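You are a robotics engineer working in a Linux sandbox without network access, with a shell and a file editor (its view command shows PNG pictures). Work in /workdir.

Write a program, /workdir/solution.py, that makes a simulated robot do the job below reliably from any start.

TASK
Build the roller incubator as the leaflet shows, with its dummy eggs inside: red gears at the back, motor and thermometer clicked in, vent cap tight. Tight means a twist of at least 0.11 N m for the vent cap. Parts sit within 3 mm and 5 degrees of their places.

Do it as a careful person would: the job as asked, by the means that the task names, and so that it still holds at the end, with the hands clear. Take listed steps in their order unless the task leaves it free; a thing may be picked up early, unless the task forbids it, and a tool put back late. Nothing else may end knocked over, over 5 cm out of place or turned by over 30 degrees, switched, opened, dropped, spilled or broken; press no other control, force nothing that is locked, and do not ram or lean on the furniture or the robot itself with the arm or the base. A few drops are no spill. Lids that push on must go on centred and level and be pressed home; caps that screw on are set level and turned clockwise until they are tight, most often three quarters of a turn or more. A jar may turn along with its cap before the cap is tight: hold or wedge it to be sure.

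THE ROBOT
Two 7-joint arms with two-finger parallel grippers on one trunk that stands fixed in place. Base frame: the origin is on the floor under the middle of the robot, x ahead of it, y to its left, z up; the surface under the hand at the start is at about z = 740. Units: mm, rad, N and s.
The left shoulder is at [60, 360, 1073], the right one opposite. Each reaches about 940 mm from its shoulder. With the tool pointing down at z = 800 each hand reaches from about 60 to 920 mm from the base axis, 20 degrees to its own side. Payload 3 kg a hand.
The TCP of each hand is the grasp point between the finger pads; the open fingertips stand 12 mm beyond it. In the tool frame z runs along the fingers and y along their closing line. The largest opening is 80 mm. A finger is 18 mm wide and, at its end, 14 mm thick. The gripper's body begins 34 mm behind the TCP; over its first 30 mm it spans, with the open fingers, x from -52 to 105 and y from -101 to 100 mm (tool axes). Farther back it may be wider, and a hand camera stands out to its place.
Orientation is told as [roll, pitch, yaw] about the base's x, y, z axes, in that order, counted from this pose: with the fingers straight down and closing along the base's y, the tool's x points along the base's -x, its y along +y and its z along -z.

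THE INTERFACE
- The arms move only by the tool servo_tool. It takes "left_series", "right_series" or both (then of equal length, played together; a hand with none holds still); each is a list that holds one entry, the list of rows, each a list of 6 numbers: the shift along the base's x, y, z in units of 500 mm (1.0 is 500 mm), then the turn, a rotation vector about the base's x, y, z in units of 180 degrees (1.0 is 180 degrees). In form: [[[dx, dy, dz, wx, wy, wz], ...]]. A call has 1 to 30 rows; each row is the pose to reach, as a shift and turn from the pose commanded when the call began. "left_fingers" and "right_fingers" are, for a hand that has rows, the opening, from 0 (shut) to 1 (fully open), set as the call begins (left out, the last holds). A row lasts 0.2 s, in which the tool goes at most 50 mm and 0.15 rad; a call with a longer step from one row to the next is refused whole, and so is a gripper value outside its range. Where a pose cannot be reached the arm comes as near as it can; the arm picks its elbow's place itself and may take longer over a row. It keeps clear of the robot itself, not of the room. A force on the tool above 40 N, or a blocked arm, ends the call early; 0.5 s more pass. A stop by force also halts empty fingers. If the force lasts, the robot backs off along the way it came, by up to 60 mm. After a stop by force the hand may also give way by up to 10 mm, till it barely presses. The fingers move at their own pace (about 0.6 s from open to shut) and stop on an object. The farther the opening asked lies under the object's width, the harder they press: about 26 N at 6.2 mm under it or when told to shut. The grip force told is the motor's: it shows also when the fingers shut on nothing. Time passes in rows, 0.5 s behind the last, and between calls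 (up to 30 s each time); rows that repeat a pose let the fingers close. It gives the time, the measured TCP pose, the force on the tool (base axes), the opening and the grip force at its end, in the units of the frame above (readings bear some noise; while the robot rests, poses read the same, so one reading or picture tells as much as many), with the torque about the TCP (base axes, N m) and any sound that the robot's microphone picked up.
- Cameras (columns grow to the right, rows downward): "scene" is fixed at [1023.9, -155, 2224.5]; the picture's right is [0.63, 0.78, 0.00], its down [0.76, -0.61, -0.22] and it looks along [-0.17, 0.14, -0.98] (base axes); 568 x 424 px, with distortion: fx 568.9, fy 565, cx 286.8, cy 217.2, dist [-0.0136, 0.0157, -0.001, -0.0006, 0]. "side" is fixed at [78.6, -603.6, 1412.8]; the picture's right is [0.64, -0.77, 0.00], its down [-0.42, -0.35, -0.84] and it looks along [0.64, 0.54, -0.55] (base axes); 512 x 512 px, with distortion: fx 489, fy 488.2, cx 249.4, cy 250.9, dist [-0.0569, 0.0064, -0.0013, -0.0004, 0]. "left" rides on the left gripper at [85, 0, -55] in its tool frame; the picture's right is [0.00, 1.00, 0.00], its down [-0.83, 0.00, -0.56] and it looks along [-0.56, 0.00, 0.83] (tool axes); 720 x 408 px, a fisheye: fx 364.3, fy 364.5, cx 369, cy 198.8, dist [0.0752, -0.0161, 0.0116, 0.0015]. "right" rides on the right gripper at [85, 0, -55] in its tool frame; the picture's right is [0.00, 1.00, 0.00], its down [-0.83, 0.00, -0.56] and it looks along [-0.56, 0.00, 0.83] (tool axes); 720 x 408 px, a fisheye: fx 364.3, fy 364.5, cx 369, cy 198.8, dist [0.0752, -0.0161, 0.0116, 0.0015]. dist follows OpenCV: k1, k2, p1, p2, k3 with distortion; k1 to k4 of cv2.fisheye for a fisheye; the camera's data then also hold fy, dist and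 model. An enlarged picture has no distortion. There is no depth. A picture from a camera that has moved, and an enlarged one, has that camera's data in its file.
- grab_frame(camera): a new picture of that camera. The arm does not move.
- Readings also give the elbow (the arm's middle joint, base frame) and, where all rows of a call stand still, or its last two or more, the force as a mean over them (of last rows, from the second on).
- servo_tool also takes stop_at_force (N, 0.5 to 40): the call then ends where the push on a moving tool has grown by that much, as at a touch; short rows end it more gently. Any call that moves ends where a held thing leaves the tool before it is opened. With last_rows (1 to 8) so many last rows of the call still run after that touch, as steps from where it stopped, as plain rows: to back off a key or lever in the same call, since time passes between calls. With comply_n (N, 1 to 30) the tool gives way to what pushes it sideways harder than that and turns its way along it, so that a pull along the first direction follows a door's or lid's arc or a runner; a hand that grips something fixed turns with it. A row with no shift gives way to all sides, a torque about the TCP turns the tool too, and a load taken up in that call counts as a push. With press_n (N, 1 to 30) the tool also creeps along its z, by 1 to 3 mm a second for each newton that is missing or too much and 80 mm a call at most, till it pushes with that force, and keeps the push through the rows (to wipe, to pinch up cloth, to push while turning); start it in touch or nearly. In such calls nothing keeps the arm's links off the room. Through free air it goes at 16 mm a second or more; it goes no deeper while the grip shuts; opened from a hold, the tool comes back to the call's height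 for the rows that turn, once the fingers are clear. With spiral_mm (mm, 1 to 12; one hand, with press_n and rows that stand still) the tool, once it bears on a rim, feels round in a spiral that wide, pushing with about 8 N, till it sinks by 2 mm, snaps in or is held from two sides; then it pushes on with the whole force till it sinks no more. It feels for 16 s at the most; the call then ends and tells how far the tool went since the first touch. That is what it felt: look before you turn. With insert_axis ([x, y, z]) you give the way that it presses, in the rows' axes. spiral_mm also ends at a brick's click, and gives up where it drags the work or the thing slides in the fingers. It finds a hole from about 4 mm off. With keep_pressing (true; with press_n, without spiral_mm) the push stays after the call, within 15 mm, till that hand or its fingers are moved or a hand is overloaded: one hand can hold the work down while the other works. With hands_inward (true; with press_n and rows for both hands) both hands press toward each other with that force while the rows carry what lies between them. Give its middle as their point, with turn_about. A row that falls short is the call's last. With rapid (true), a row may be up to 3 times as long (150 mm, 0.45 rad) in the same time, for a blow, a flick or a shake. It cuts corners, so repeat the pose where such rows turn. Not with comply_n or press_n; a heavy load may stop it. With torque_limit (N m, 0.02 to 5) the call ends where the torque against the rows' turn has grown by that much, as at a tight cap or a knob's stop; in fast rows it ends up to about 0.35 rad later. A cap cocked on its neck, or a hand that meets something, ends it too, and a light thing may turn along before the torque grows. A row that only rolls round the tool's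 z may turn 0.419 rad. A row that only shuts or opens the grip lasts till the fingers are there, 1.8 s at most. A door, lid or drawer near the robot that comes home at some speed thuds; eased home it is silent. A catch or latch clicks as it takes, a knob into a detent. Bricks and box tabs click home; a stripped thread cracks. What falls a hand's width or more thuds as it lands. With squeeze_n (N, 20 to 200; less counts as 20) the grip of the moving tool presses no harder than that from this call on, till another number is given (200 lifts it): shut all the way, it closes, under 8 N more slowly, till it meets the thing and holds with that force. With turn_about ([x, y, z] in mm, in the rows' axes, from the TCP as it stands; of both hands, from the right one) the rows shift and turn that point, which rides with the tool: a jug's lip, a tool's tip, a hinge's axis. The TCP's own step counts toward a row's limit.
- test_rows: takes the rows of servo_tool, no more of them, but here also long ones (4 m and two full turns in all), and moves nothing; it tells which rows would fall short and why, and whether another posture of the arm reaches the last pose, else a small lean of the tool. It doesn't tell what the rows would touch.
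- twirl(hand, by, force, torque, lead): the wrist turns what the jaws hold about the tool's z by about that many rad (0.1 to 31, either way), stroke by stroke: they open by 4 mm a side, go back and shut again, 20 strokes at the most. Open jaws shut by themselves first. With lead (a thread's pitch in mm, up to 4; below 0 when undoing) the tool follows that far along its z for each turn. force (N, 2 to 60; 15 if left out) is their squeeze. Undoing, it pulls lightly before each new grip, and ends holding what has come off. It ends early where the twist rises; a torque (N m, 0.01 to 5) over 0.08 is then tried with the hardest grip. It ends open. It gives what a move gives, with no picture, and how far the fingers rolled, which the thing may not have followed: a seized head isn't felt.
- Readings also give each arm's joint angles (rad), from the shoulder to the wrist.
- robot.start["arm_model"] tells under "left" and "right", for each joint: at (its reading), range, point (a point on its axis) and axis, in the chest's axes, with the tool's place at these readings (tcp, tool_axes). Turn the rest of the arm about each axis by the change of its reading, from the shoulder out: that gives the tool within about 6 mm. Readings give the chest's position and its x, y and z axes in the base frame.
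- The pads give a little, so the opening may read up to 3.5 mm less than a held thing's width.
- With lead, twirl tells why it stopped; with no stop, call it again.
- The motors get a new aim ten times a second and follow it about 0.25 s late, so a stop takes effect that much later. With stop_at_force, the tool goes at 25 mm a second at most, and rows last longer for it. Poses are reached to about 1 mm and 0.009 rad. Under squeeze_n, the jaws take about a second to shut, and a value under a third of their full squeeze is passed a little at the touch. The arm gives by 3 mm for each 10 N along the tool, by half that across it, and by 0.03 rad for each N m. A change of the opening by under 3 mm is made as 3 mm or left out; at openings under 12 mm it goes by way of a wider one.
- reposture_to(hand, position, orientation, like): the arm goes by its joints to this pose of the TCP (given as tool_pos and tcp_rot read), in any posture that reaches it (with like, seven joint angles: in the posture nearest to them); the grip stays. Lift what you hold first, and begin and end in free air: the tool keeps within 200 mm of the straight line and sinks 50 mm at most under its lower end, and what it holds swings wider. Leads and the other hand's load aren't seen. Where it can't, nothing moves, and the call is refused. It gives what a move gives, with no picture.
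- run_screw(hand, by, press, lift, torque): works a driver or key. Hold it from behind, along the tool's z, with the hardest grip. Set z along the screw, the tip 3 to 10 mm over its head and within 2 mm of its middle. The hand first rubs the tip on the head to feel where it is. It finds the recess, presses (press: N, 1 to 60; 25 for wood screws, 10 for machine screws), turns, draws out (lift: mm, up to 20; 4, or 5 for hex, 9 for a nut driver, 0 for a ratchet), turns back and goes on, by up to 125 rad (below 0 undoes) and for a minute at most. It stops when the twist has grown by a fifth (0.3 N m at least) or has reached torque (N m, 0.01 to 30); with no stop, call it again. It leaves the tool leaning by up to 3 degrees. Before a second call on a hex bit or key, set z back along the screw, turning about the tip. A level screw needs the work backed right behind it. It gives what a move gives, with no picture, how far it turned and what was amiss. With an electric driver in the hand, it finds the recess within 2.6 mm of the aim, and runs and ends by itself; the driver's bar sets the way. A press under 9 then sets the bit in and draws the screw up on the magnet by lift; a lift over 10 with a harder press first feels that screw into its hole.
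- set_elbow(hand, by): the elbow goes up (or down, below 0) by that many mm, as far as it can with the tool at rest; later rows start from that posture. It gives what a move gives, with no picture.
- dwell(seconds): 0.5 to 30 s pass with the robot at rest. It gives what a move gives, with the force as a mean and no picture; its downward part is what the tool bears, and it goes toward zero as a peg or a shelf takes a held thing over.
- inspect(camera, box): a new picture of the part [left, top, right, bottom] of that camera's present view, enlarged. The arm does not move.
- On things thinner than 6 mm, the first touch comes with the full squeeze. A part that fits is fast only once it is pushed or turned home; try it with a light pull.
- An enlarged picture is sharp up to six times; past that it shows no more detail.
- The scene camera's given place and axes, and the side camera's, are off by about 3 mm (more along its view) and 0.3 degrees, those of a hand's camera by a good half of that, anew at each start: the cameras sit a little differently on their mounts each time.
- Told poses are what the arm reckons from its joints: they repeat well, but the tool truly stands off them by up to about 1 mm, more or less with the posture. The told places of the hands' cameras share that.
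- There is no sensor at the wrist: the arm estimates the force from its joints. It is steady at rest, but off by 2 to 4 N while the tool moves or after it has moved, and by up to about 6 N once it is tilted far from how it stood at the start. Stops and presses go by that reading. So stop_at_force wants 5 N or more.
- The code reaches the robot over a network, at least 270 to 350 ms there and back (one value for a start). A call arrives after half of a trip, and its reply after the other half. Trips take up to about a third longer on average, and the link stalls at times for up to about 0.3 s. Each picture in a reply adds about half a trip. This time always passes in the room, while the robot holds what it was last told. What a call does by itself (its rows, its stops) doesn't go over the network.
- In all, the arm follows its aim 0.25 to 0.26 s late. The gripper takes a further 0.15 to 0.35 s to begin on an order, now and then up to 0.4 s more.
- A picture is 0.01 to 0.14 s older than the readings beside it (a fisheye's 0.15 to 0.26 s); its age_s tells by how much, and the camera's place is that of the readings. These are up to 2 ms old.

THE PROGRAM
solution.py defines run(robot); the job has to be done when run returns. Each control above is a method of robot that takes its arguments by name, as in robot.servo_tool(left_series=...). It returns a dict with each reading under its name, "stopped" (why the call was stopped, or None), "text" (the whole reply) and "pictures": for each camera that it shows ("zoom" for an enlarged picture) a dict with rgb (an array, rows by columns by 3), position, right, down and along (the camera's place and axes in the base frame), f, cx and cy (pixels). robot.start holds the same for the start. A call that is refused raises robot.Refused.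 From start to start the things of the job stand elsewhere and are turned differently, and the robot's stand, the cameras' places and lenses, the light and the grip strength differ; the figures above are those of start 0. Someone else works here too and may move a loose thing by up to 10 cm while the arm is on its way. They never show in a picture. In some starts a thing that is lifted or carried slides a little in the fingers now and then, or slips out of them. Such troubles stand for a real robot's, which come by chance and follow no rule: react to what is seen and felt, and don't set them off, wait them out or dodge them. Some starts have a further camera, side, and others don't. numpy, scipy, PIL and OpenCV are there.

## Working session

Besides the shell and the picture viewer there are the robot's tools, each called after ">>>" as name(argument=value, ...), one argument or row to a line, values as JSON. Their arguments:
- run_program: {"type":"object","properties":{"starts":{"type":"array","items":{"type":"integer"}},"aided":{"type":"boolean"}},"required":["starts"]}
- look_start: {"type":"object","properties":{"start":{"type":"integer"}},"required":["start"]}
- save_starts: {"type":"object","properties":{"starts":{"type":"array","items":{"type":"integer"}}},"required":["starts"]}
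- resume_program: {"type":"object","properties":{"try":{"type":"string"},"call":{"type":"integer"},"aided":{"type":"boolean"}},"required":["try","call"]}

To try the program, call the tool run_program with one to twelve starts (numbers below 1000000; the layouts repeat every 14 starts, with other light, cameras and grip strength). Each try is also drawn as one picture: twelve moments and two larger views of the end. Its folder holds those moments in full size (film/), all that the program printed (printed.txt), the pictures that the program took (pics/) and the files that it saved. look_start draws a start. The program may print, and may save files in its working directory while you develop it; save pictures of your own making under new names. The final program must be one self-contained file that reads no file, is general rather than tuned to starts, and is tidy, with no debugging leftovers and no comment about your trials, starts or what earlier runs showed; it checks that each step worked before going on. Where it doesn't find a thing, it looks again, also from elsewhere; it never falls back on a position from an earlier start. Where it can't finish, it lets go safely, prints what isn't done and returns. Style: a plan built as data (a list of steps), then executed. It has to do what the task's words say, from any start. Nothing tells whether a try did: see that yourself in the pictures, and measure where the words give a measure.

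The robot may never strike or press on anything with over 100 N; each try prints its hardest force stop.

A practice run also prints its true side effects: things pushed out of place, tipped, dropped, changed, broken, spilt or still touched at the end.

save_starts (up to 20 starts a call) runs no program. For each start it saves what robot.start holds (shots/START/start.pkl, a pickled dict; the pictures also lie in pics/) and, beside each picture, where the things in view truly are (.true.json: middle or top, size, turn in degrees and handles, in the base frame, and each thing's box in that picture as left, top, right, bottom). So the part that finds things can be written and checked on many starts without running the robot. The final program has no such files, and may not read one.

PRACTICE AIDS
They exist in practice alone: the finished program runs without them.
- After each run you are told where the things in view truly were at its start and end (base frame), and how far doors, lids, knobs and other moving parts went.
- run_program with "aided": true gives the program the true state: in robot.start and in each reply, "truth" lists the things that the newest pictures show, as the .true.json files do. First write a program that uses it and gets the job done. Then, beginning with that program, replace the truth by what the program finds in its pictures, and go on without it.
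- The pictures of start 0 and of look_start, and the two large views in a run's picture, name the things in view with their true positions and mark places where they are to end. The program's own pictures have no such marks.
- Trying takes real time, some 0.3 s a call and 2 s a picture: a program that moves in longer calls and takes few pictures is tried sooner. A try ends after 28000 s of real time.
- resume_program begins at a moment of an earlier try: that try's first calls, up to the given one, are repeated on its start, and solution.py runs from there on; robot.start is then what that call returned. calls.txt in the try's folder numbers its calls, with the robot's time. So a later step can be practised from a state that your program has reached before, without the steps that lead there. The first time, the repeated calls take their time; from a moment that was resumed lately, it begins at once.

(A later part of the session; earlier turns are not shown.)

```bash
cd /workdir && cat src/c_arm.py src/d_parts.py
```

```text
# ---------------------------------------------------------------- the arms

DOWN = np.diag([-1.0, 1.0, -1.0])
UPPER_ARM, FOREARM, CRANK, WRIST_OFFSET, HAND_LENGTH = 316.0, 384.0, 82.5, 88.0, 207.0
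LONGEST_STRETCH = 712.0
CAMERA_AT, CAMERA_ALONG = np.array([85.0, 0.0, -55.0]), unit(np.array([-0.56, 0.0, 0.83]))
OPEN = 80.0
HAND = np.vstack([s.skin(12) for s in (
    box("white", 42, 202, (-50, -34)), box("white", 60, 202, (-100, -50)), box("black", (-52, -27), 34, (-84, -44)),
    box("white", (30, 87), 26, (-95, -70)), Solid("box", "black", pose((91.5, 0, -64.5), Y * -34 * DEG), (13, 13, 12)),
    tube("white", 88, (-140, -105)))])


class Trouble(Exception):
    """Something did not go as planned."""


def tool_pose(at, yaw=0.0, pitch=0.0):
    """The tool pointing down, pitched about its closing line (below 0: away from the camera), then yawed."""
    return pose(at, Z * yaw) @ pose(turn=Y * pitch) @ pose(turn=DOWN)


def angle(a, b, about):
    return np.arctan2(dot(np.cross(a, b), about), dot(a, b))


class Arm:
    def __init__(self, robot, readings, name):
        self.robot, self.readings, self.name = robot, readings, name
        model = readings["arm_model"][name]
        self.shoulder = np.add(model["point"][0], readings["chest position"])
        self.side, self.sense = np.sign(model["point"][0][1]), np.sign(model["axis"][0][2])
        self.limits = np.array(model["range"], float)
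        self.mount, self.clicks = np.zeros(6), 0

    def reading(self, what):
        return np.array(self.readings[f"{self.name}_{what}"], float)

    @property
    def T(self):
        return pose(self.reading("tool_pos"), Rotation.from_euler("xyz", self.reading("tcp_rot")).as_matrix() @ DOWN)

    @property
    def width(self):
        return float(self.reading("width"))

    def call(self, control, **arguments):
        reply = getattr(self.robot, control)(**arguments)
        self.readings.update(reply)
        self.clicks += any(sound in reply["text"] for sound in ("snap", "click"))
        return reply

    def postures(self, poses):
        """For each tool pose: a cost (inf if out of reach), the elbow-up joint angles, the elbow and the wrist."""
        x, y, z, at = [poses[:, None, :3, i] for i in range(4)]
        q7 = self.limits[6].mean() + np.linspace(-math.pi, math.pi, 30, endpoint=False)
        u = y * np.sin(self.sense * q7)[:, None] - x * np.cos(q7)[:, None]
        wrist = at - HAND_LENGTH * z - WRIST_OFFSET * u
        v, d = unit(wrist - self.shoulder), np.linalg.norm(wrist - self.shoulder, axis=-1)
        a, b = math.hypot(UPPER_ARM, CRANK), math.hypot(FOREARM, CRANK)
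        bend_a, bend_b = math.atan2(CRANK, UPPER_ARM), math.atan2(CRANK, FOREARM)
        q4 = np.arccos(np.clip((d * d - a * a - b * b) / (2 * a * b), -1, 1)) + bend_a + bend_b
        rise = np.arccos(np.clip((d * d + b * b - a * a) / (2 * d * b), -1, 1)) + bend_b
        cosine = np.cos(rise) / (np.hypot(dot(v, z), dot(v, u)) + 1e-9)
        q6 = np.arctan2(dot(v, u), dot(v, z)) - np.arccos(np.clip(cosine, -1, 1))
        fore = z * np.cos(q6)[..., None] + u * np.sin(q6)[..., None]
        hinge = unit(np.cross(v, fore))
        crank = np.cross(fore, hinge)
        elbow = wrist - FOREARM * fore - CRANK * crank
        upper = fore * np.cos(q4)[..., None] + crank * np.sin(q4)[..., None]
        ahead = np.where(upper[..., 0] < 0, -1, 1)
        q1 = np.arctan2(upper[..., 1] * ahead, upper[..., 0] * ahead)
        q2 = np.arccos(np.clip(upper[..., 2], -1, 1)) * ahead
        q3 = angle(np.stack([-np.sin(q1), np.cos(q1), 0 * q1], -1), hinge, upper)
        q5 = angle(hinge, np.cross(u, z), fore)
        q = np.stack([self.sense * q1, q2, self.sense * q3, q4, self.sense * q5, q6, q7 + 0 * q1], -1)
        swivel = np.abs(angle(unit(np.cross(Z, v)), hinge, v))
        awkward = swivel + 0.2 * np.abs(q5) + 100 * ((np.abs(cosine) > 1) | (d > LONGEST_STRETCH))
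        best = np.arange(len(poses)), awkward.argmin(1)
        room = np.minimum(q[best] - self.limits[:, 0], self.limits[:, 1] - q[best]).min(1)
        cost = np.maximum(d[best] - 680, 0) / 30 + 2 * np.maximum(0.7 - room, 0)
        return np.where((awkward[best] < 1.3) & (room > 0.2), cost, np.inf), q[best], elbow[best], wrist[best]

    def reaches(self, T):
        return bool(np.isfinite(self.postures(T[None])[0][0]))

    def lean_and_yaw(self, T):
        """The tool's lean as a rotation vector, and its yaw counted so as to stay within the last joint's range."""
        lean = swing(-Z, T[:3, 2])
        upright = pose(turn=-lean)[:3, :3] @ T[:3, :3] @ DOWN
        out = T[:3, 3] - HAND_LENGTH * T[:3, 2] - self.shoulder
        middle = math.atan2(out[1], out[0]) - self.sense * self.limits[6].mean()
        return lean, middle + math.remainder(math.atan2(upright[1, 0], upright[0, 0]) - middle, 2 * math.pi)

    def between(self, A, B, pace=45.0):
        """The poses of the rows that lead from A to B."""
        (lean_a, yaw_a), (lean_b, yaw_b) = self.lean_and_yaw(A), self.lean_and_yaw(B)
        if gap(A, B)[1] < 0.3:
            yaw_b = yaw_a + math.remainder(yaw_b - yaw_a, 2 * math.pi)
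        way, turn = B[:3, 3] - A[:3, 3], math.hypot(np.linalg.norm(lean_b - lean_a), 1.2 * (yaw_b - yaw_a))
        n = int(max(np.linalg.norm(way) / pace, turn / 0.12)) + 1
        return [pose(A[:3, 3] + way * f, lean_a + (lean_b - lean_a) * f) @ tool_pose((0, 0, 0), yaw_a + (yaw_b - yaw_a) * f)
                for f in np.arange(1, n + 1) / n]

    def series(self, poses):
        now = self.T
        rows = [[*(T[:3, 3] - now[:3, 3]) / 500, *rotvec(T @ inv(now)) / math.pi] for T in poses]
        return {f"{self.name}_series": [np.round(rows, 6).tolist()]}

    def play(self, poses, opening=None, **options):
        if opening is not None:
            options[f"{self.name}_fingers"] = float(np.clip(opening / OPEN, 0, 1))
        return self.call("servo_tool", **self.series(poses), **options)

    def move(self, *targets, pace=45.0, opening=None, **options):
        """Go in straight lines through the targets; returns the last reply."""
        corners = [self.T, *targets]
        poses = [T for A, B in zip(corners, targets) for T in [*self.between(A, B, pace), B, B]][:-2]
        while True:
            rows, poses = poses[:22], poses[22:]
            reply = self.play(rows + rows[-1:], opening, **options)
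            if not poses or reply["stopped"] or gap(self.T, rows[-1])[0] > 4 or gap(self.T, rows[-1])[1] > 0.025:
                return reply

    def go(self, *targets, **options):
        """Move through free air and make sure of arriving, by another posture if need be."""
        target = targets[-1]
        reply = self.move(*targets, **options)
        if reply["stopped"]:
            raise Trouble(f"the {self.name} arm was stopped: {reply['stopped']}")
        if not self.at(target):
            self.reposture(pose(np.maximum(target[:3, 3], [0, -1e3, self.T[2, 3]]), target[:3, :3]))
            self.move(target)
        if not self.at(target):
            raise Trouble(f"the {self.name} arm falls short")

    def at(self, T):
        far, turn = gap(self.T, T)
        return far < 4 and turn < 2 * DEG

    def reposture(self, T):
        try:
            self.call("reposture_to", hand=self.name, position=T[:3, 3].tolist(),
                      orientation=Rotation.from_matrix(T[:3, :3] @ DOWN).as_euler("xyz").tolist(),
                      like=self.postures(T[None])[1][0].tolist())
        except self.robot.Refused as refusal:
            raise Trouble(f"the {self.name} arm can't change its posture: {refusal}")

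    def feel(self, force, spiral):
        """Feel round for an opening below, in a spiral this wide, and push down into it with this force."""
        self.play([self.T] * 3, press_n=force, spiral_mm=spiral, insert_axis=[0, 0, -1])

    def fingers(self, opening):
        """Set the opening; returns the width that the fingers come to."""
        self.play([self.T], opening)
        return self.width

    def camera(self, picture, mount):
        """Where the camera of a picture truly stands, given the error of its mount."""
        at = picture.tool @ pose(CAMERA_AT)
        return at @ pose(mount[:3], mount[3:]) @ inv(at) @ picture.told


# ---------------------------------------------------------------- the kit

TABLE = 740.0
HALF_TURN = [np.eye(4), pose(turn=Z * math.pi)]
ANY_TURN = [pose(turn=Z * a * DEG) for a in range(0, 360, 15)]
ROLLS = [pose(turn=X * a * DEG) for a in (0, 10, -10, 20, -20)]
SLOTS = (-40.0, 4.0, 48.0, 92.0)

Grip = namedtuple("Grip", "T width cost")


class Kind:
    """A sort of thing: its shape, the ways it rests on the table, the turns that leave it alike, where it
    can be gripped, and the seats that it offers to other things."""

    def __init__(self, name, solids, rests=(np.eye(4),), turns=HALF_TURN, grips=(), seats=()):
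        self.name, self.solids, self.rests, self.turns, self.seats = name, solids, rests, turns, seats
        self.grips = [grip for grip in grips if min(s.distance(apply(grip.T, HAND)).min() for s in solids) > 4]

    def sweep(self, rest):
        """Through how many degrees it turns on the table, resting like this, till it looks the same again."""
        return 360 // sum(abs(apply(rest @ turn @ inv(rest), Z)[2] - 1) < 1e-6 for turn in self.turns)


def lying(height, turn=(0, 0, 0), middle=0.0):
    """A way to rest on the table: turned like this, with the point `middle` of its z axis at this height."""
    return pose(Z * height, turn) @ pose(-Z * middle)


def grips(width, points, leans, closing=Y, up=Z, cost=0.0):
    """Grips at these points of a part, coming from `up` leaned about the closing line, the camera on either side."""
    found = []
    for point in points:
        for lean in leans:
            z = apply(pose(turn=closing * lean * DEG), -up)
            for y in (closing, -closing):
                found.append(Grip(pose(point, np.array([np.cross(y, z), y, z]).T), width, cost))
    return found


def grips_over(floor, width, leans, closing, cost=0.0):
    """Grips with the lowest corners of the fingertips level with the point `floor`, and the TCP over it."""
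    return [grip for lean in leans for grip in grips(
        width, [floor + Z * (12 * math.cos(lean * DEG) + 9 * abs(math.sin(lean * DEG)))], [lean], closing, cost=cost)]


def block_grips(width, middle, closing, up, half_up, half_side, leans):
    """Grips round a block, each aimed at its middle and just inside its faces."""
    found = []
    for lean in leans:
        out = apply(pose(turn=closing * lean * DEG), up)
        face = min(half_up / (abs(math.cos(lean * DEG)) + 1e-9), half_side / (abs(math.sin(lean * DEG)) + 1e-9))
        found += grips(width, [middle + out * (face - 7.5)], [lean], closing, up)
    return found


def base_solids():
    solids = [box("yellow", 190, 270, (0, 40)), *fence("yellow", 172, 252, (40, 49.5), 6),
              *fence("white", (-36.6, 20.6), (-29.6, 81.6), (40, 46), 4.4),
              *fence("white", (22.65, 67.35), (-109.35, -74.65), (40, 51.5), 4.5),
              tube("white", 48.2, (40, 50), (-45, -92, 0), bore=41.5),
              tube("brass", 7, (-75, 103), (56, 0, 57.5), axis=Y), box("white", (49, 63), (103, 109), (40, 67))]
    ends = [-58, *np.add.outer(SLOTS, [-4.65, 4.65]).ravel(), 110]
    for s in (-1, 1):
        x = (63 * s, 73 * s)
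        solids += [box("white", x, (-58, 110), (40, 74)), box("white", 22, (135 * s, 157 * s), (0, 3))]
        solids += [box("white", x, ends[i:i + 2], (74, 85)) for i in range(0, 10, 2)]
        solids += [tube("steel", 6, (85, 94), (68 * s, y, 0)) for y in (-18, 70)]
    return solids


def rack_solids():
    ends = [-90, *np.add.outer([-66, -22, 22, 66], [-4.65, 4.65]).ravel(), 90]
    solids = [box("white", 146, 179, (0, 6))]
    for x in ((-73, -63), (63, 73)):
        solids += [box("white", x, 180, (6, 20))] + [box("white", x, ends[i:i + 2], (20, 26)) for i in range(0, 10, 2)]
    return solids


LEANS = (0, 10, -10, 20, -20, 30, -30, 40, -40)
TIPPING = (0, 10, 20, 30, 35, 40, 50, 55, 60, 70, 80, 90, 100, 110, 120, 130)

POT = Kind("wick pot", [tube("blue", 38, (0, 34), rounding=1.2), tube("white", 16, (34, 46))],
           [np.eye(4), lying(19, X * 90 * DEG, 17)], ANY_TURN,
           block_grips(38, Z * 17, Y, Z, 19, 19, (*TIPPING, 45)))
PAN = Kind("water pan", [box("blue", 56, 110, (0, 2.7)), *fence("blue", 51, 105, (2.7, 9), 2.5), box("blue", 6, 43, (2.7, 21))],
           [np.eye(4)], HALF_TURN, grips_over(Z * 11.5, 6, (0, 10, 20, 30, 40), X) + grips_over(Z * 11.5, 43, (0, 10, 20, 30), Y, 1))
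MOTOR = Kind("turning motor", [box("black", 44, 34, (0, 42), 2.3), tube("steel", 25, (42, 48), rounding=0.5)],
             [lying(17, X * 90 * DEG, 21), np.eye(4), lying(22, Y * 90 * DEG, 21), lying(48, X * math.pi)], HALF_TURN,
             block_grips(44, Z * 21, X, Z, 21, 17, TIPPING) + block_grips(34, Z * 21, Y, Z, 21, 22, TIPPING)
             + block_grips(48, Z * 23, Z, Y, 14, 14, LEANS))
ROLLER = Kind("egg roller", [tube(colour, across, along, axis=X) for colour, across, along in (
    ("grey", 24, 112), ("white", 29, (-59, -56)), ("white", 29, (-5.5, -2.5)), ("red", 29.5, (51, 59)),
    ("white", 12, 124), ("steel", 8, 146))], [lying(14.7)], ROLLS,
    [grip for x in (11, -19, 32, -36, -44) for z in (-1, 2.5) for grip in grips(24, [(x, 0, z)], LEANS, cost=abs(x) / 60 + z / 5)])
BAR = Kind("keeper bar", [box("green", 13, 160, (0, 12)), *[tube("hole", 7.3, (11, 12.02), (0, y, 0)) for y in (-44, 44)]],
           [np.eye(4)], HALF_TURN,
           [grip for y in (0, 44, 72) for z in (1.5, 4.2) for grip in grips_over(Y * y + Z * z, 13, LEANS, X, y / 60 + z / 3)])
EGG = Kind("dummy egg", [Solid("ball", "egg", np.eye(4), (24, 19, 19))], [lying(19)], HALF_TURN,
           [grip for width, turn in ((38, 0), (40.7, 30), (40.7, -30), (45.7, 60), (45.7, -60), (48, 90))
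            for z, leans in ((4.5, (0, 5)), (6.3, (10, 20, 30, 40)))
            for grip in grips(width, [Z * z], leans, apply(pose(turn=Z * turn * DEG), Y), cost=abs(turn) / 20)])
COVER = Kind("incubator cover", [box("clear", 170, 250, (0, 90)), box("black", 70, 16, (90, 114), 3.7),
                                 tube("white", 23, (90, 100), (0, 92, 0), bore=14),
                                 tube("black", 18, (90, 98), (0, -92, 0), bore=6)], [np.eye(4)], [np.eye(4)],
             grips(16, [Z * 107], LEANS) + grips(16, [(x, 0, 107) for x in (-15, 15)], LEANS, cost=1.5)
             + grips(70, [Z * 107], LEANS, X, cost=1.5))
THERMOMETER = Kind("stem thermometer", [tube("steel", 32, (0, 13), rounding=1), tube("steel", 5, (-28, 0))],
                   [lying(13, X * math.pi), lying(16, X * 93 * DEG, 6.5)], ANY_TURN,
                   grips(32, [Z * 10], (0, 10, 20, 30)) + grips(32, [(4, 0, 9)], (40, 50, 55, 60)) + grips(32, [(4, 0, 6.5)], (70, 90, 110))
                   + grips(5, [(3, 0, -18)], (120, 125, 150)))
CAP = Kind("vent cap", [tube("red", 32.5, (0, 15), rounding=1.5)], [np.eye(4)], ANY_TURN,
           grips(32.5, [Z * 14.5], (0,)) + grips(32.5, [Z * 17], (15, 30, 40, 45)))
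BASE = Kind("base", base_solids(), [np.eye(4)], [np.eye(4)])
RACK = Kind("roller rack", rack_solids(), [np.eye(4)], seats=[(ROLLER, pose((0, y, 24))) for y in (-66, -22, 22, 66)])
CRADLE = Kind("egg cradle", [box("white", 60, 180, (0, 6)),
                             *[w for y in (-60, 0, 60) for w in fence("white", 36, (y - 14.5, y + 14.5), (6, 12), 3)]],
              [np.eye(4)], seats=[(EGG, pose((0, y, 25.5))) for y in (-60, 0, 60)])
STAND = Kind("thermometer stand", [tube("white", 48, (0, 5.5)), tube("white", 20, (5.5, 32), bore=7)], [np.eye(4)], ANY_TURN)
```

```bash
cd /workdir && cat src/e_see.py
```

```text
# ---------------------------------------------------------------- finding things in pictures

ON_TABLE = (8, 8, 0.02, 1e-4, 1e-4, 0.15)
SEATED = (1, 1, 0.02, 1e-4, 1e-4, 0.02)
ANYHOW = (4, 4, 3, 0.1, 0.1, 0.15)
CELL = 2.0

Sighting = namedtuple("Sighting", "score T")


def finger_shadow(width):
    """What a hand hides from its own camera."""
    solids = [box("hidden", 40, 200, (-60, -33))]
    for s in (-1, 1):
        solids += [box("hidden", 21, (s * (width / 2 - 0.5), s * (width / 2 + 16)), (-8, 13.5)),
                   box("hidden", 23, (s * (width / 2 + 5), s * (width / 2 + 22)), (-16, -6)),
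                   box("hidden", 24, (s * (width / 2 + 10), s * (width / 2 + 29)), (-36, -14))]
    return solids


def skin(kind, step):
    return np.vstack([s.skin(step + s.half.max() / 12) for s in kind.solids])


def middle(kind, T):
    return apply(T, kind.solids[0].frame[:3, 3])


def grid(low, high, cell, z=0.0):
    x, y = np.meshgrid(np.arange(low[0], high[0], cell), np.arange(low[1], high[1], cell), indexing="ij")
    return np.stack([x, y, np.full(x.shape, float(z))], -1)


def top_view(solids, T, points):
    """Height (-inf beside it) and colour of a shape, seen from above at these points."""
    eye = T[:3, 3] * [1, 1, 0] + Z * 1e5
    rays = unit(points.reshape(-1, 3) * [1, 1, 0] - eye)
    depth, _, colour = cast([(solids, T)], eye, rays)
    return (eye[2] + depth * rays[:, 2]).reshape(points.shape[:-1]), colour.reshape(points.shape[:-1])


def template(kind, rest):
    """Sample points of a resting shape as (colour, weight, points); the last entry is the ring round it."""
    corners = apply(rest, skin(kind, 10))
    points = grid(corners.min(0) - 9, corners.max(0) + 9, 1.0)
    points[..., 2], colours = top_view(kind.solids, rest, points)

    def some(mask, count):
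        found = points[mask]
        return found[np.random.default_rng(0).permutation(len(found))[:count]]

    samples = []
    for colour in sorted(set(colours.ravel()) & set(COLOURS), key=lambda c: -np.sum(colours == c)):
        patch = (colours == colour).astype(np.uint8)
        rim = cv2.erode(patch, np.ones((3, 3), np.uint8)) > cv2.erode(patch, np.ones((17, 17), np.uint8))
        if rim.sum() > 10:
            samples.append((colour, math.sqrt(min(patch.sum(), 600)), some(rim, 12 if patch.sum() < 600 else 36)))
    outside = cv2.distanceTransform((colours == "").astype(np.uint8), cv2.DIST_L2, 3)
    points[..., 2] = np.median(samples[0][2][:, 2])
    return samples + [("round " + samples[0][0], 25.0, some((outside > 3) & (outside < 7), 36))]


class Overhead:
    """The colours of a stretch of the table at any height, each spot from the picture that sees it best."""

    def __init__(self, pictures, low, high, known):
        self.floor, self.tints, self.layers = grid(low, high, CELL, TABLE), {}, {}
        self.images = [(p, np.dstack([p.tint, cv2.dilate(p.covered(known), np.ones((3, 3)))])) for p in pictures]

    def tint(self, z):
        """For each spot: its tint, and whether a known thing accounts for it."""
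        if z not in self.tints:
            points = self.floor + Z * z
            tint, nearest = np.full((*points.shape[:2], 4), np.nan, np.float32), np.full(points.shape[:2], np.inf)
            for picture, image in self.images:
                far = np.linalg.norm((points - picture.eye) * [1, 1, 0.5], axis=-1)
                uv = picture.project(points)
                better = (far < nearest) & picture.shows(uv)
                tint[better], nearest[better] = picture.sample(uv, image)[better], far[better]
            self.tints[z] = tint
        return self.tints[z]

    def layer(self, colour, z):
        z = 6 * round(z / 6)
        if (colour, z) not in self.layers:
            tint = self.tint(z)
            like = likeness(colour.split()[-1], tint) * (1 - 0.7 * tint[..., 3])
            if colour.startswith("round"):
                like = (1 - like) * (0.6 + 0.4 * likeness("table", tint))
                like = np.fmax(like, 0.8 * self.layer(colour, 0)) if z > 0 else like
            self.layers[colour, z] = np.nan_to_num(like, nan=0.4)
        return self.layers[colour, z]

    def candidates(self, kind, rest):
        """Rough poses at which the colours suit a shape that rests like this."""
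        samples = template(kind, rest)
        radius = max(np.hypot(*points[:, :2].T).max() for _, _, points in samples)
        pad, (nx, ny) = int(radius / CELL) + 2, self.floor.shape[:2]
        layers = {(colour, z): np.pad(self.layer(colour, z), pad, constant_values=0.4)
                  for colour, _, points in samples for z in np.unique(6 * np.round(points[:, 2] / 6))}
        sweep, found = kind.sweep(rest) * DEG, []
        for yaw in np.arange(0, sweep, sweep if sweep < 1 else np.clip(5 / radius, 4 * DEG, 10 * DEG)):
            score = 0
            for colour, weight, points in samples:
                cells = np.round(apply(pose(turn=Z * yaw), points) / CELL).astype(int) + pad
                total = sum(layers[colour, 6 * round(z / 6)][i:i + nx, j:j + ny] for (i, j, _), z in zip(cells, points[:, 2]))
                score = score + np.log(total / len(points) + 0.1) * np.float32(weight / sum(s[1] for s in samples))
            peaks = (score > math.log(0.55)) & (score == cv2.dilate(score, np.ones((15, 15), np.uint8)))
            found += [Sighting(math.exp(score[i, j]), pose(self.floor[i, j], Z * yaw) @ rest) for i, j in np.argwhere(peaks)[:200]]
        return found


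def difference(kind, A, B):
    """Distance and angle between two poses of a shape, its symmetries aside."""
    far = np.linalg.norm(middle(kind, A) - middle(kind, B))
    if kind.turns is ANY_TURN or kind in (EGG, ROLLER):
        axis = Z if kind.turns is ANY_TURN else X
        return far, min(np.linalg.norm(swing((A @ turn)[:3, :3] @ axis + 1e-6, B[:3, :3] @ axis)) for turn in kind.turns[:2])
    return far, min(gap(A @ turn, B)[1] for turn in kind.turns)


def distinct(kind, found, count, allowed=lambda T: True):
    """The best few sightings that differ from one another."""
    kept = []
    for sighting in sorted(found, key=lambda s: -s.score):
        if all(np.any(np.greater(difference(kind, sighting.T, s.T), (12, 0.6))) for s in kept) and allowed(sighting.T):
            kept.append(sighting)
        if len(kept) == count:
            break
    return kept


def overlaps(kind, T, others):
    """Whether a shape at T would stick in one of the others."""
    points = apply(T, kind.solids[0].skin(12)) * 0.8 + middle(kind, T) * 0.2
    return any(solid.distance(apply(inv(at), points)).min() < -2 for solids, at in others
               if np.linalg.norm(at[:3, 3] - T[:3, 3]) < 300 for solid in solids if solid.colour != "clear")


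def refine(pictures, kind, T, spread=ON_TABLE, others=(), frame=None, coarse=3.0):
    """The pose near T that suits the pictures' edges best; it may vary by `spread` in the axes of `frame`."""
    frame = pose(middle(kind, T)) if frame is None else frame

    def moved(x):
        return frame @ pose(x[:3], x[3:]) @ inv(frame) @ T

    widths = np.geomspace(coarse, 0.35, 3 + int(coarse))
    step = 1.5 + kind.solids[0].half.max() / 40
    x, share = fit_edges(pictures, kind.solids, lambda x, p: (moved(x), p.T), spread, widths, step, others)
    return Sighting(math.sqrt(share * agreement(pictures, kind, moved(x), others)), moved(x))


def agreement(pictures, kind, T, others=()):
    """How well the pictures show the colours of a shape at T, from 0 to 1."""
    points, seen, fits = apply(T, skin(kind, 2)), 0.0, {}
    for picture in pictures:
        rays, uv = unit(points - picture.eye), picture.project(points)
        depth, normal, colours = cast([(kind.solids, T)], picture.eye, rays)
        facing = depth > np.linalg.norm(points - picture.eye, axis=1) - 1
        shown = facing & picture.shows(uv) & (cast(others, picture.eye, rays)[0] > depth - 1)
        seen = max(seen, shown.sum() / max(facing.sum(), 1))
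        for colour in sorted(set(colours[shown]) & set(COLOURS)):
            mine = shown & (colours == colour)
            tint = picture.sample(uv[mine], picture.tint)
            like = likeness(colour, tint, 0.9 * (np.linalg.norm(points[mine] - picture.tool[:3, 3], axis=1) < 60))
            if colour in ("black", "clear"):
                mirroring = (np.abs(normal[mine, 2]) < 0.7) & (tint[:, 2] < (-0.5 if colour == "black" else 1))
                like = np.maximum(like, likeness("table", tint) * mirroring)
            fits.setdefault(colour, []).extend(like)
    if not fits:
        return 0.0
    means, weights = zip(*[(np.mean(like) * 0.9 + 0.1, math.sqrt(min(len(like), 80))) for like in fits.values()])
    return min(1, seen / 0.35) * math.exp(np.average(np.log(means), weights=weights))


def best_views(pictures, kind, T, count=3):
    """The nearest few pictures that show a shape at T."""
    points = apply(T, skin(kind, 12))
    return sorted(pictures, key=lambda p: np.linalg.norm(p.eye - T[:3, 3]) / (p.shows(p.project(points)).mean() + 0.01))[:count]


def variants(kind, T):
    """The ways in which a thing could rest with its middle where it is at T, a quarter turn apart."""
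    heading = max(T[:3, :3].T, key=lambda axis: np.hypot(*axis[:2]))
    turns = [pose(turn=Z * (math.atan2(heading[1], heading[0]) + k * math.pi / 2)) for k in range(4)]
    poses = [pose(Z * TABLE) @ turn @ rest for rest in kind.rests for turn in turns]
    return [shifted(at, (middle(kind, T) - middle(kind, at)) * [1, 1, 0]) for at in poses]


def sightings(pictures, kind, low, high, others=(), allowed=lambda T: True, count=8):
    """Where a shape may rest on a stretch of the table, the likeliest first."""
    def refined(poses):
        return [refine(best_views(pictures, kind, T), kind, T, ON_TABLE, others) for T in poses]

    view = Overhead(pictures, low, high, others)
    rough = [s for rest in kind.rests for s in view.candidates(kind, rest)]
    rough = distinct(kind, rough, count, lambda T: allowed(T) and not overlaps(kind, T, others))
    found = distinct(kind, refined(T for _, T in rough), count)
    if found and len(kind.rests) > 1:
        found += refined(T for _, T in distinct(kind, [Sighting(0, T) for T in variants(kind, found[0].T)], 12))
    found, best = distinct(kind, found, count), 0.3
    while found and best + 0.02 < found[0].score < 0.7:
        best, T = found[0]
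        nudges = [pose(turn=Z * 0.15), pose(turn=-Z * 0.15), *[pose(way * 9) for way in (0 * X, X, -X, Y, -Y)]]
        about = pose(middle(kind, T))
        found = distinct(kind, found + refined(about @ nudge @ turn @ inv(about) @ T for nudge in nudges for turn in HALF_TURN), count)
    return found


def sightings_askew(pictures, kind, low, high, others, highest):
    """Where a shape may lie on other things, or lean on them, up to this far over the table."""
    view, found = Overhead(pictures, low, high, ()), []
    rough = [s for rest in kind.rests for up in np.arange(0, highest + 6, 12) for s in view.candidates(kind, shifted(rest, Z * up))]
    reach = kind.solids[0].half.max()
    for _, T in distinct(kind, rough, 10, lambda T: not overlaps(kind, T, others)):
        across = np.cross(Z, (T @ kind.solids[0].frame)[:3, kind.solids[0].half.argmax()])
        tilts = [across * a * DEG for a in (0, 8, -8, 17, -17)] if reach > 40 else [0.35 * way for way in (0 * X, X, -X, Y, -Y)]
        found += [refine(pictures, kind, turned(T, tilt, middle(kind, T)), ANYHOW, others, coarse=4) for tilt in tilts]
    flips = [T @ pose(middle(kind, np.eye(4)), axis * math.pi) @ pose(-middle(kind, np.eye(4)))
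             for _, T in distinct(kind, found, 2) for axis in (0 * X, X, Y, Z)]
    found += [refine(pictures, kind, T, ANYHOW, others) for T in flips]
    return distinct(kind, found, 4, lambda T: not overlaps(kind, T, others))


def odd_spots(pictures, low, high, others):
    """Points of the table at which something shows that none of the others accounts for, the plainest first."""
    view = Overhead(pictures, low, high, [([Solid(s.kind, "hidden", s.frame, s.half) for s in solids], T) for solids, T in others])
    tint = view.tint(6)
    odd = cv2.GaussianBlur(np.nan_to_num((1 - likeness("table", tint)) * (1 - tint[..., 3])), (0, 0), 4)
    peaks = (odd > 0.12) & (odd == cv2.dilate(odd, np.ones((25, 25))))
    return view.floor[peaks][np.argsort(-odd[peaks])]


def loaded(kind):
    """A holder with its seats taken, whichever way round."""
    load = [Solid(s.kind, s.colour, seat @ s.frame, s.half) for part, seat in kind.seats for s in part.solids[:1]]
    load += [Solid(s.kind, "hidden", seat @ turn @ s.frame, s.half + 1)
             for part, seat in kind.seats for s in part.solids[1:] for turn in HALF_TURN]
    return Kind(kind.name, kind.solids + load, kind.rests, kind.turns) if load else kind


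def calibrate(arms, pictures, base):
    """Fit the base's pose together with how each hand's camera sits on its mount."""
    def model(x, picture):
        k = 3 + 6 * arms.index(picture.arm)
        return base @ pose((x[0], x[1], 0), Z * x[2]), picture.arm.camera(picture, x[k:k + 6])

    spread = [5, 5, 0.05] + [0.4, 0.4, 0.4, 0.0008, 0.0008, 0.0008] * 2
    x, share = fit_edges(pictures, BASE.solids, model, spread, (4, 3, 2, 1.4, 1, 0.7, 0.5, 0.4), 5.0)
    arms[0].mount, arms[1].mount = x[3:9], x[9:]
    for picture in pictures:
        picture.T = model(x, picture)[1]
    return Sighting(share, model(x, pictures[0])[0])


class Hold:
    """How a thing sits in the fingers (T, in the tool's frame), and its edges as the hand's camera saw them then."""

    def __init__(self, picture, kind, T, others):
        self.T = self.first = T
        self.tips = 0.25 if kind in (ROLLER, BAR) else 0.0
        self.down, world = picture.tool[2, :3] * [-1, 0, -1], picture.tool @ T
        edges = outline(picture, kind.solids, world, 1.5, others)
        self.points = apply(T, edges.points)
        if len(self.points):
            uv, normals = edge_normals(picture, edges, world)
            offsets, strength = edge_response(picture, uv, normals, 7)
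            scale = picture.focal[0] / np.linalg.norm(self.points - CAMERA_AT, axis=1)
            strength = strength * np.exp(-0.5 * (offsets / scale[:, None]) ** 2)
            real, offset = strength.max(1) > 0.3, np.take_along_axis(offsets, strength.argmax(1)[:, None], 1)
            self.points, self.normals, self.shifts = self.points[real], normals[real], (normals * offset)[real]

    def follow(self, picture):
        """Find from a later picture how far the thing has slid down the pads and, if it is long, tipped between them."""
        if len(self.points) < 20:
            return
        down = picture.tool[2, :3] * [-1, 0, -1]
        ways = unit(np.array([down] if down @ self.down > 0.95 else [down, down + self.down, self.down]))
        pivot, slides = Z * 5, np.arange(-2, 41) / 3
        step = min(0.5 / np.linalg.norm((self.points - pivot)[:, ::2], axis=1).max(), DEG)
        found = []
        for way in ways:
            for turn in np.arange(-round(self.tips / step), round(self.tips / step) + 1) * step:
                turning = turned(np.eye(4), Y * turn, pivot)
                uv = picture.project(apply(picture.tool, apply(turning, self.points) + np.outer(slides, way)[:, None])) + self.shifts
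                a, b = picture.sample(uv + self.normals), picture.sample(uv - self.normals)
                contrast = np.linalg.norm(a - b, axis=-1) / ((a + b).mean(-1) / 2 + 50)
                match = np.where(picture.shows(uv), contrast ** 2 / (contrast ** 2 + 0.12 ** 2), 0.3).mean(1)
                match -= 0.06 * np.minimum(np.abs(slides), 1) + 0.06 * min(abs(turn) / DEG / 1.5, 1) + 0.15 * abs(turn)
                found.append(Sighting(match.max(), shifted(turning, way * slides[match.argmax()])))
        best = max(found, key=lambda s: s.score)
        note("  in hand", len(self.points), round(best.score, 2), apply(best.T, pivot) - pivot, round(rotvec(best.T)[1] / DEG, 1))
        self.T = best.T @ self.first
```

```bash
cd /workdir && cat src/f_plan.py
```

```text
# ---------------------------------------------------------------- room to move, and routes

MAP_LOW, MAP_HIGH = np.array([300, -780]), np.array([1150, 820])
TALL = TABLE + 280
STEEPEST = 62 * DEG

# How far each finger opens beyond the thing, how much room it wants beside it (mm), and what that costs.
OPENINGS = ((10, 6, 0.0), (5, 3, 0.4), (2.5, 2, 1.2), (1.7, 1, 2.5))

Hop = namedtuple("Hop", "cost arm grip choice pick pick_play put put_play last")
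Drag = namedtuple("Drag", "cost arm tool opening way")


class Thing:
    """A thing on the table: its pose T, its Hold while it is in a hand, and how often each arm's grips have failed on it."""

    def __init__(self, kind, T):
        self.kind, self.T, self.hold, self.done = kind, T, None, False
        self.setbacks, self.confirmed, self.drawn = np.zeros((2, len(kind.grips))), None, None

    @property
    def body(self):
        return self.kind.solids, self.T

    def patch(self):
        """The corner cell and the heights of this thing on the map."""
        if self.drawn is None or self.drawn[0] is not self.T:
            points = apply(self.T, skin(self.kind, 10))
            low = np.maximum(np.floor(points.min(0)[:2]) - 2, MAP_LOW)
            heights = top_view(*self.body, grid(low, points.max(0) + 2, 1.0))[0]
            self.drawn = self.T, (low - MAP_LOW).astype(int), heights.astype(np.float32)
        return self.drawn[1:]


def finger_points(width, play=0.0):
    """Points on the fingers in the tool's frame, as they sweep from this width outward by `play`."""
    rings = ((12, 9, 14), (3, 9, 14), (-6, 9, 14), (-12, 10.5, 18), (-18, 10.5, 22), (-24, 10.5, 26), (-34, 10.5, 26))
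    return np.array([(x, s * (width / 2 + y), z) for z, half, thick in rings for s in (-1, 1)
                     for x in (-half, 0, half) for y in np.linspace(0, thick + play, 4)])


def fingertips(offsets, yaw_step, lean_step):
    """Tool poses that touch the origin with the lowest edge of a fingertip, this far along the closing line."""
    return np.array([tool_pose((0, 0, 0), yaw * DEG, lean * DEG) @ pose((9 * np.sign(lean), offset, -12)) for offset in offsets
                     for yaw in range(0, 360, yaw_step) for lean in range(-40, 41, lean_step)])


def flat_spots(kind, T):
    """Points spread over the level parts of a thing's top."""
    local = skin(kind, 6)
    lattice = np.stack(np.meshgrid(*np.linspace(local.min(0) + 2.7, local.max(0) - 2.7, 5).T), -1).reshape(-1, 3)
    spots = np.unique(np.round(apply(T, lattice) * [1, 1, 0], 1), axis=0)
    heights = top_view(kind.solids, T, spots[:, None] + 2 * np.array([0 * X, X, -X, Y, -Y]))[0]
    spots[:, 2] = heights[:, 0]
    return spots[(heights.min(1) > heights.max(1) - 1) & (heights[:, 0] > TABLE)]


def spread_over(poses, points):
    """These points of a frame, at each of the poses."""
    return points @ poses[:, :3, :3].transpose(0, 2, 1) + poses[:, None, :3, 3]


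def cells(points):
    index = np.clip(np.round(points[..., :2] - MAP_LOW), 0, MAP_HIGH - MAP_LOW - 1).astype(int)
    return index[..., 0], index[..., 1]


def ground_map(pictures, things):
    """The map without the things: the table top, nan in the open air round it, and rising where it is hidden.

    Furniture beside the table may mirror its colour, so only the nearer side edge is trusted, on both sides of the base.
    """
    floor, votes = grid(MAP_LOW, MAP_HIGH, 5.0, TABLE), 0
    for picture in pictures:
        uv = picture.project(floor)
        votes = votes + picture.shows(uv) * np.where(likeness("table", picture.sample(uv, picture.tint)) > 0.5, 1.5, -1)
    known = np.uint8(Relief(np.full(MAP_HIGH - MAP_LOW, TABLE, np.float32), things).height > TABLE)[::5, ::5]
    top = cv2.morphologyEx(np.uint8(votes > 0) | known, cv2.MORPH_OPEN, np.ones((3, 3)))
    labels = cv2.connectedComponents(top)[1]
    top = labels == np.bincount(labels[top > 0]).argmax()
    base = (things[0].T[1, 3] - MAP_LOW[1]) / 5
    half = np.abs(np.median([np.flatnonzero(row)[[0, -1]] for row in top if row.any()], 0) - base).min()
    right, left = int(base - half), int(base + half)
    behind = np.arange(len(top))[:, None] >= np.median(top.argmax(0)[right:left]) + 1
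    hidden = np.uint8(behind & ~top & (cv2.dilate(known, np.ones((15, 15))) == 0))
    labels = cv2.connectedComponents(cv2.morphologyEx(hidden, cv2.MORPH_OPEN, np.ones((3, 3))))[1]
    hidden = np.isin(labels, labels[-1][labels[-1] > 0])
    ground = np.where(behind, np.minimum(TABLE + hidden * (10 + 20 * np.cumsum(hidden, 0, dtype=int)), TALL), np.nan)
    outside = np.maximum(right - np.arange(top.shape[1]), np.arange(top.shape[1]) - left)
    ground[:, outside > -3], ground[:, outside > 10] = np.nan, TALL
    return np.kron(ground, np.ones((5, 5))).astype(np.float32)


class Relief:
    """How high things stand over each square millimetre."""

    def __init__(self, ground, things):
        self.height, self.grown = np.nan_to_num(ground, nan=TABLE), {}
        for thing in things:
            (i, j), patch = thing.patch()
            part = self.height[i:i + patch.shape[0], j:j + patch.shape[1]]
            np.maximum(part, patch[:part.shape[0], :part.shape[1]], out=part)
        self.room = cv2.distanceTransform(np.uint8((self.height <= TABLE) & ~np.isnan(ground)), cv2.DIST_L2, 5)

    def above(self, points, margin):
        """How far these points lie above all that stands within `margin` beside them."""
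        if margin not in self.grown:
            shape = cv2.MORPH_ELLIPSE if margin < 8 else cv2.MORPH_RECT
            self.grown[margin] = cv2.dilate(self.height, cv2.getStructuringElement(shape, (2 * margin + 1,) * 2))
        return points[..., 2] - self.grown[margin][cells(points)]

    def clearance(self, poses, points, margin):
        """For each pose, the least of `above` over these points of its frame."""
        return np.concatenate([self.above(spread_over(poses[i:i + 500], points), margin).min(1)
                               for i in range(0, len(poses) + 1, 500)])

    def effort(self, arm, tools):
        """The cost of each tool pose; inf where the arm can't reach it or more than its fingers would touch."""
        if len(tools) > 4000:
            return np.concatenate([self.effort(arm, tools[i:i + 4000]) for i in range(0, len(tools), 4000)])
        cost, angles, elbow, wrist = arm.postures(tools)
        links = np.stack([tools[:, :3, 3] - HAND_LENGTH * tools[:, :3, 2], wrist, (2 * wrist + elbow) / 3], 1)
        cost[self.above(links, 45).min(1) < 75] = np.inf
        fit = np.flatnonzero(np.isfinite(cost))
        cost[fit] += np.where(self.clearance(tools[fit], HAND, 5) > 3, 0, np.inf)
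        fit = np.flatnonzero(np.isfinite(cost))
        cost[fit] += 0.8 * (self.clearance(tools[fit], HAND, 14) < 5)
        return cost + 0.1 * np.abs(angles[:, 6]) + 3 * (1 + tools[:, 2, 2])

    def holds(self, arms, kind, places):
        """By place, arm and grip: the cost of holding the thing there, its best turn, and the fingers' play."""
        tools = np.array(places)[:, None, None] @ np.array(kind.turns) @ np.array([g.T for g in kind.grips])[:, None]
        widths = np.broadcast_to(np.array([g.width for g in kind.grips])[:, None], tools.shape[:3])
        upright = (np.abs(tools[..., 2, 1]) < 0.4) & (tools[..., 2, 2] < -math.cos(STEEPEST))
        fingers, play = np.full(tools.shape[:3], np.inf), np.zeros(tools.shape[:3])
        for width in np.unique(widths):
            left = upright & (widths == width)
            for extra, margin, cost in OPENINGS[::-1]:
                extra = min(extra, (OPEN - width) / 2)
                left[left] = self.clearance(tools[left], finger_points(width, extra), margin) > 1
                fingers[left], play[left] = cost + 8 * np.abs(tools[left][:, 2, 1]), extra
        costs, free = np.stack([fingers] * len(arms), 1), np.isfinite(fingers)
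        for k, arm in enumerate(arms):
            costs[:, k][free] += self.effort(arm, tools[free])
        turn = costs.argmin(-1)
        return costs.min(-1), turn, np.take_along_axis(play[:, None], turn[..., None], -1)[..., 0]

    def stations(self, arms, kind, count=8):
        """Places on the bare table where a thing can be put down to be gripped anew."""
        spots = grid(MAP_LOW, MAP_HIGH, 20.0, TABLE).reshape(-1, 3)
        far = np.sort([np.linalg.norm((spots - arm.shoulder)[:, :2], axis=1) for arm in arms], 0)
        room = self.room[cells(spots)]
        worth = np.minimum(room, 90) - np.maximum(far[0] - 720, 0) / 2 + 15 * (far[1] < 780)
        worth[room < kind.solids[0].half[:2].min() + 20] = -np.inf
        places, points = [], skin(kind, 10)
        for _ in range(count):
            spot = spots[worth.argmax()]
            worth[np.linalg.norm(spots - spot, axis=1) < 90] = -np.inf
            for rest in kind.rests[:2]:
                places += [pose(spot, Z * yaw * DEG) @ rest for yaw in range(0, kind.sweep(rest), 15)]
        return [T for T in places if self.room[cells(apply(T, points))].min() > 10]

    def route(self, arms, thing, goals, stations=(), straight=False):
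        """The first hop of the thing's cheapest way to one of the goals by way of any stations, or None.

        With `straight`, the hand has to arrive along the thing's own axis.
        """
        kind, places = thing.kind, [thing.T, *goals, *stations]
        costs, turn, play = self.holds(arms, kind, places)
        costs[0] += 4 * thing.setbacks
        to_go = np.array([np.inf] + [0] * len(goals) + [np.inf] * len(stations))
        if straight:
            costs[to_go == 0] += [np.inf if g.T[2, 2] > -0.999 else 0 for g in kind.grips]
        for _ in range(4):
            onward = costs[1:] + to_go[1:, None, None]
            total = costs + onward.min(0) + [g.cost + 3 for g in kind.grips]
            to_go = np.minimum(to_go, total.min((1, 2)))
        if not np.isfinite(to_go[0]):
            return None
        a, g = np.unravel_index(total[0].argmin(), total[0].shape)
        end = 1 + onward[:, a, g].argmin()
        return Hop(to_go[0], arms[a], kind.grips[g], (a, g), kind.turns[turn[0, a, g]], play[0, a, g],
                   places[end] @ kind.turns[turn[end, a, g]], play[end, a, g], end <= len(goals))

    def can_hold(self, arms, kind, T):
        return bool(np.isfinite(self.holds(arms, kind, [T])[0]).any())

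    def slideways(self, arms, kind, T, own):
        """Costs and shifts by which a thing can slide over the table to where it can be gripped, or toward there."""
        points, ways = apply(T, skin(kind, 6)), [np.zeros(3)]
        room = np.clip(self.room[cells(points)].min() - 1.5, 0.5, 3)
        for heading, far in itertools.product(range(0, 360, 15), (20, 40, 70, 100, 140)):
            way = apply(pose(turn=Z * heading * DEG), X * far)
            swept = cells(points + np.linspace(0, way, 15)[:, None])
            if np.all((self.room[swept] >= room) | (own.room[swept] < 1.5)):
                ways.append(way)
        apart = np.linalg.norm(np.array(ways)[:, None] - ways, axis=-1)
        costs = self.holds(arms, kind, [shifted(T, way) for way in ways])[0].min((1, 2)) + apart[0] / 40
        costs = (costs + apart / 8 + 4 * (apart > 0)).min(1)
        return [(costs[k], ways[k]) for k in np.argsort(costs) if costs[k] < costs[0] - 2]

    def drag(self, arms, kind, T):
        """How to slide a thing that can't be gripped, with a fingertip on its top; or None."""
        own = Relief(np.full_like(self.height, TABLE), [Thing(kind, T)])
        ways, spots = self.slideways(arms, kind, T, own), flat_spots(kind, T)

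        def drags(arm, opening, tips):
            tools, touch = np.array([pose(spot) @ tips for spot in spots]).reshape(-1, 4, 4), np.repeat(spots, len(tips), 0)
            fingers = finger_points(opening)
            fit = np.flatnonzero((own.clearance(tools, fingers, 1) > -1) & (self.clearance(tools, fingers, 3) > 2))
            fit = fit[np.isfinite(self.effort(arm, tools[fit]))]
            fit = fit[np.isfinite(own.effort(arm, tools[fit]))]
            tools, touch = tools[fit[::1 + len(fit) // 1500]], touch[fit[::1 + len(fit) // 1500]]
            lever = (touch - middle(kind, T)) * [1, 1, 0]
            for cost, way in ways if len(fit) else ():
                cost = cost + np.abs(lever @ np.cross(Z, unit(way))) / 8 + np.linalg.norm(lever, axis=1) / 30
                cost[np.isinf(top_view(kind.solids, T, touch + unit(way) * (touch[:, 2:] - TABLE) * 0.45)[0])] = np.inf
                for moved in [pose(way * share) @ tools for share in np.linspace(0, 1, 4)]:
                    cost += self.effort(arm, moved) * 0.4 + np.where(self.clearance(moved, fingers, 3) > 2, 0, np.inf)
                if np.isfinite(cost.min()):
                    yield Drag(cost.min(), arm, tools[cost.argmin()], opening, way)

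        for opening, tips in ((0, fingertips([0], 20, 10)), (OPEN, fingertips([-OPEN / 2 - 7, OPEN / 2 + 7], 10, 5))):
            found = [drag for arm in arms for drag in itertools.islice(drags(arm, opening, tips), 10)]
            if found:
                return min(found, key=lambda drag: drag.cost)
        return None
```

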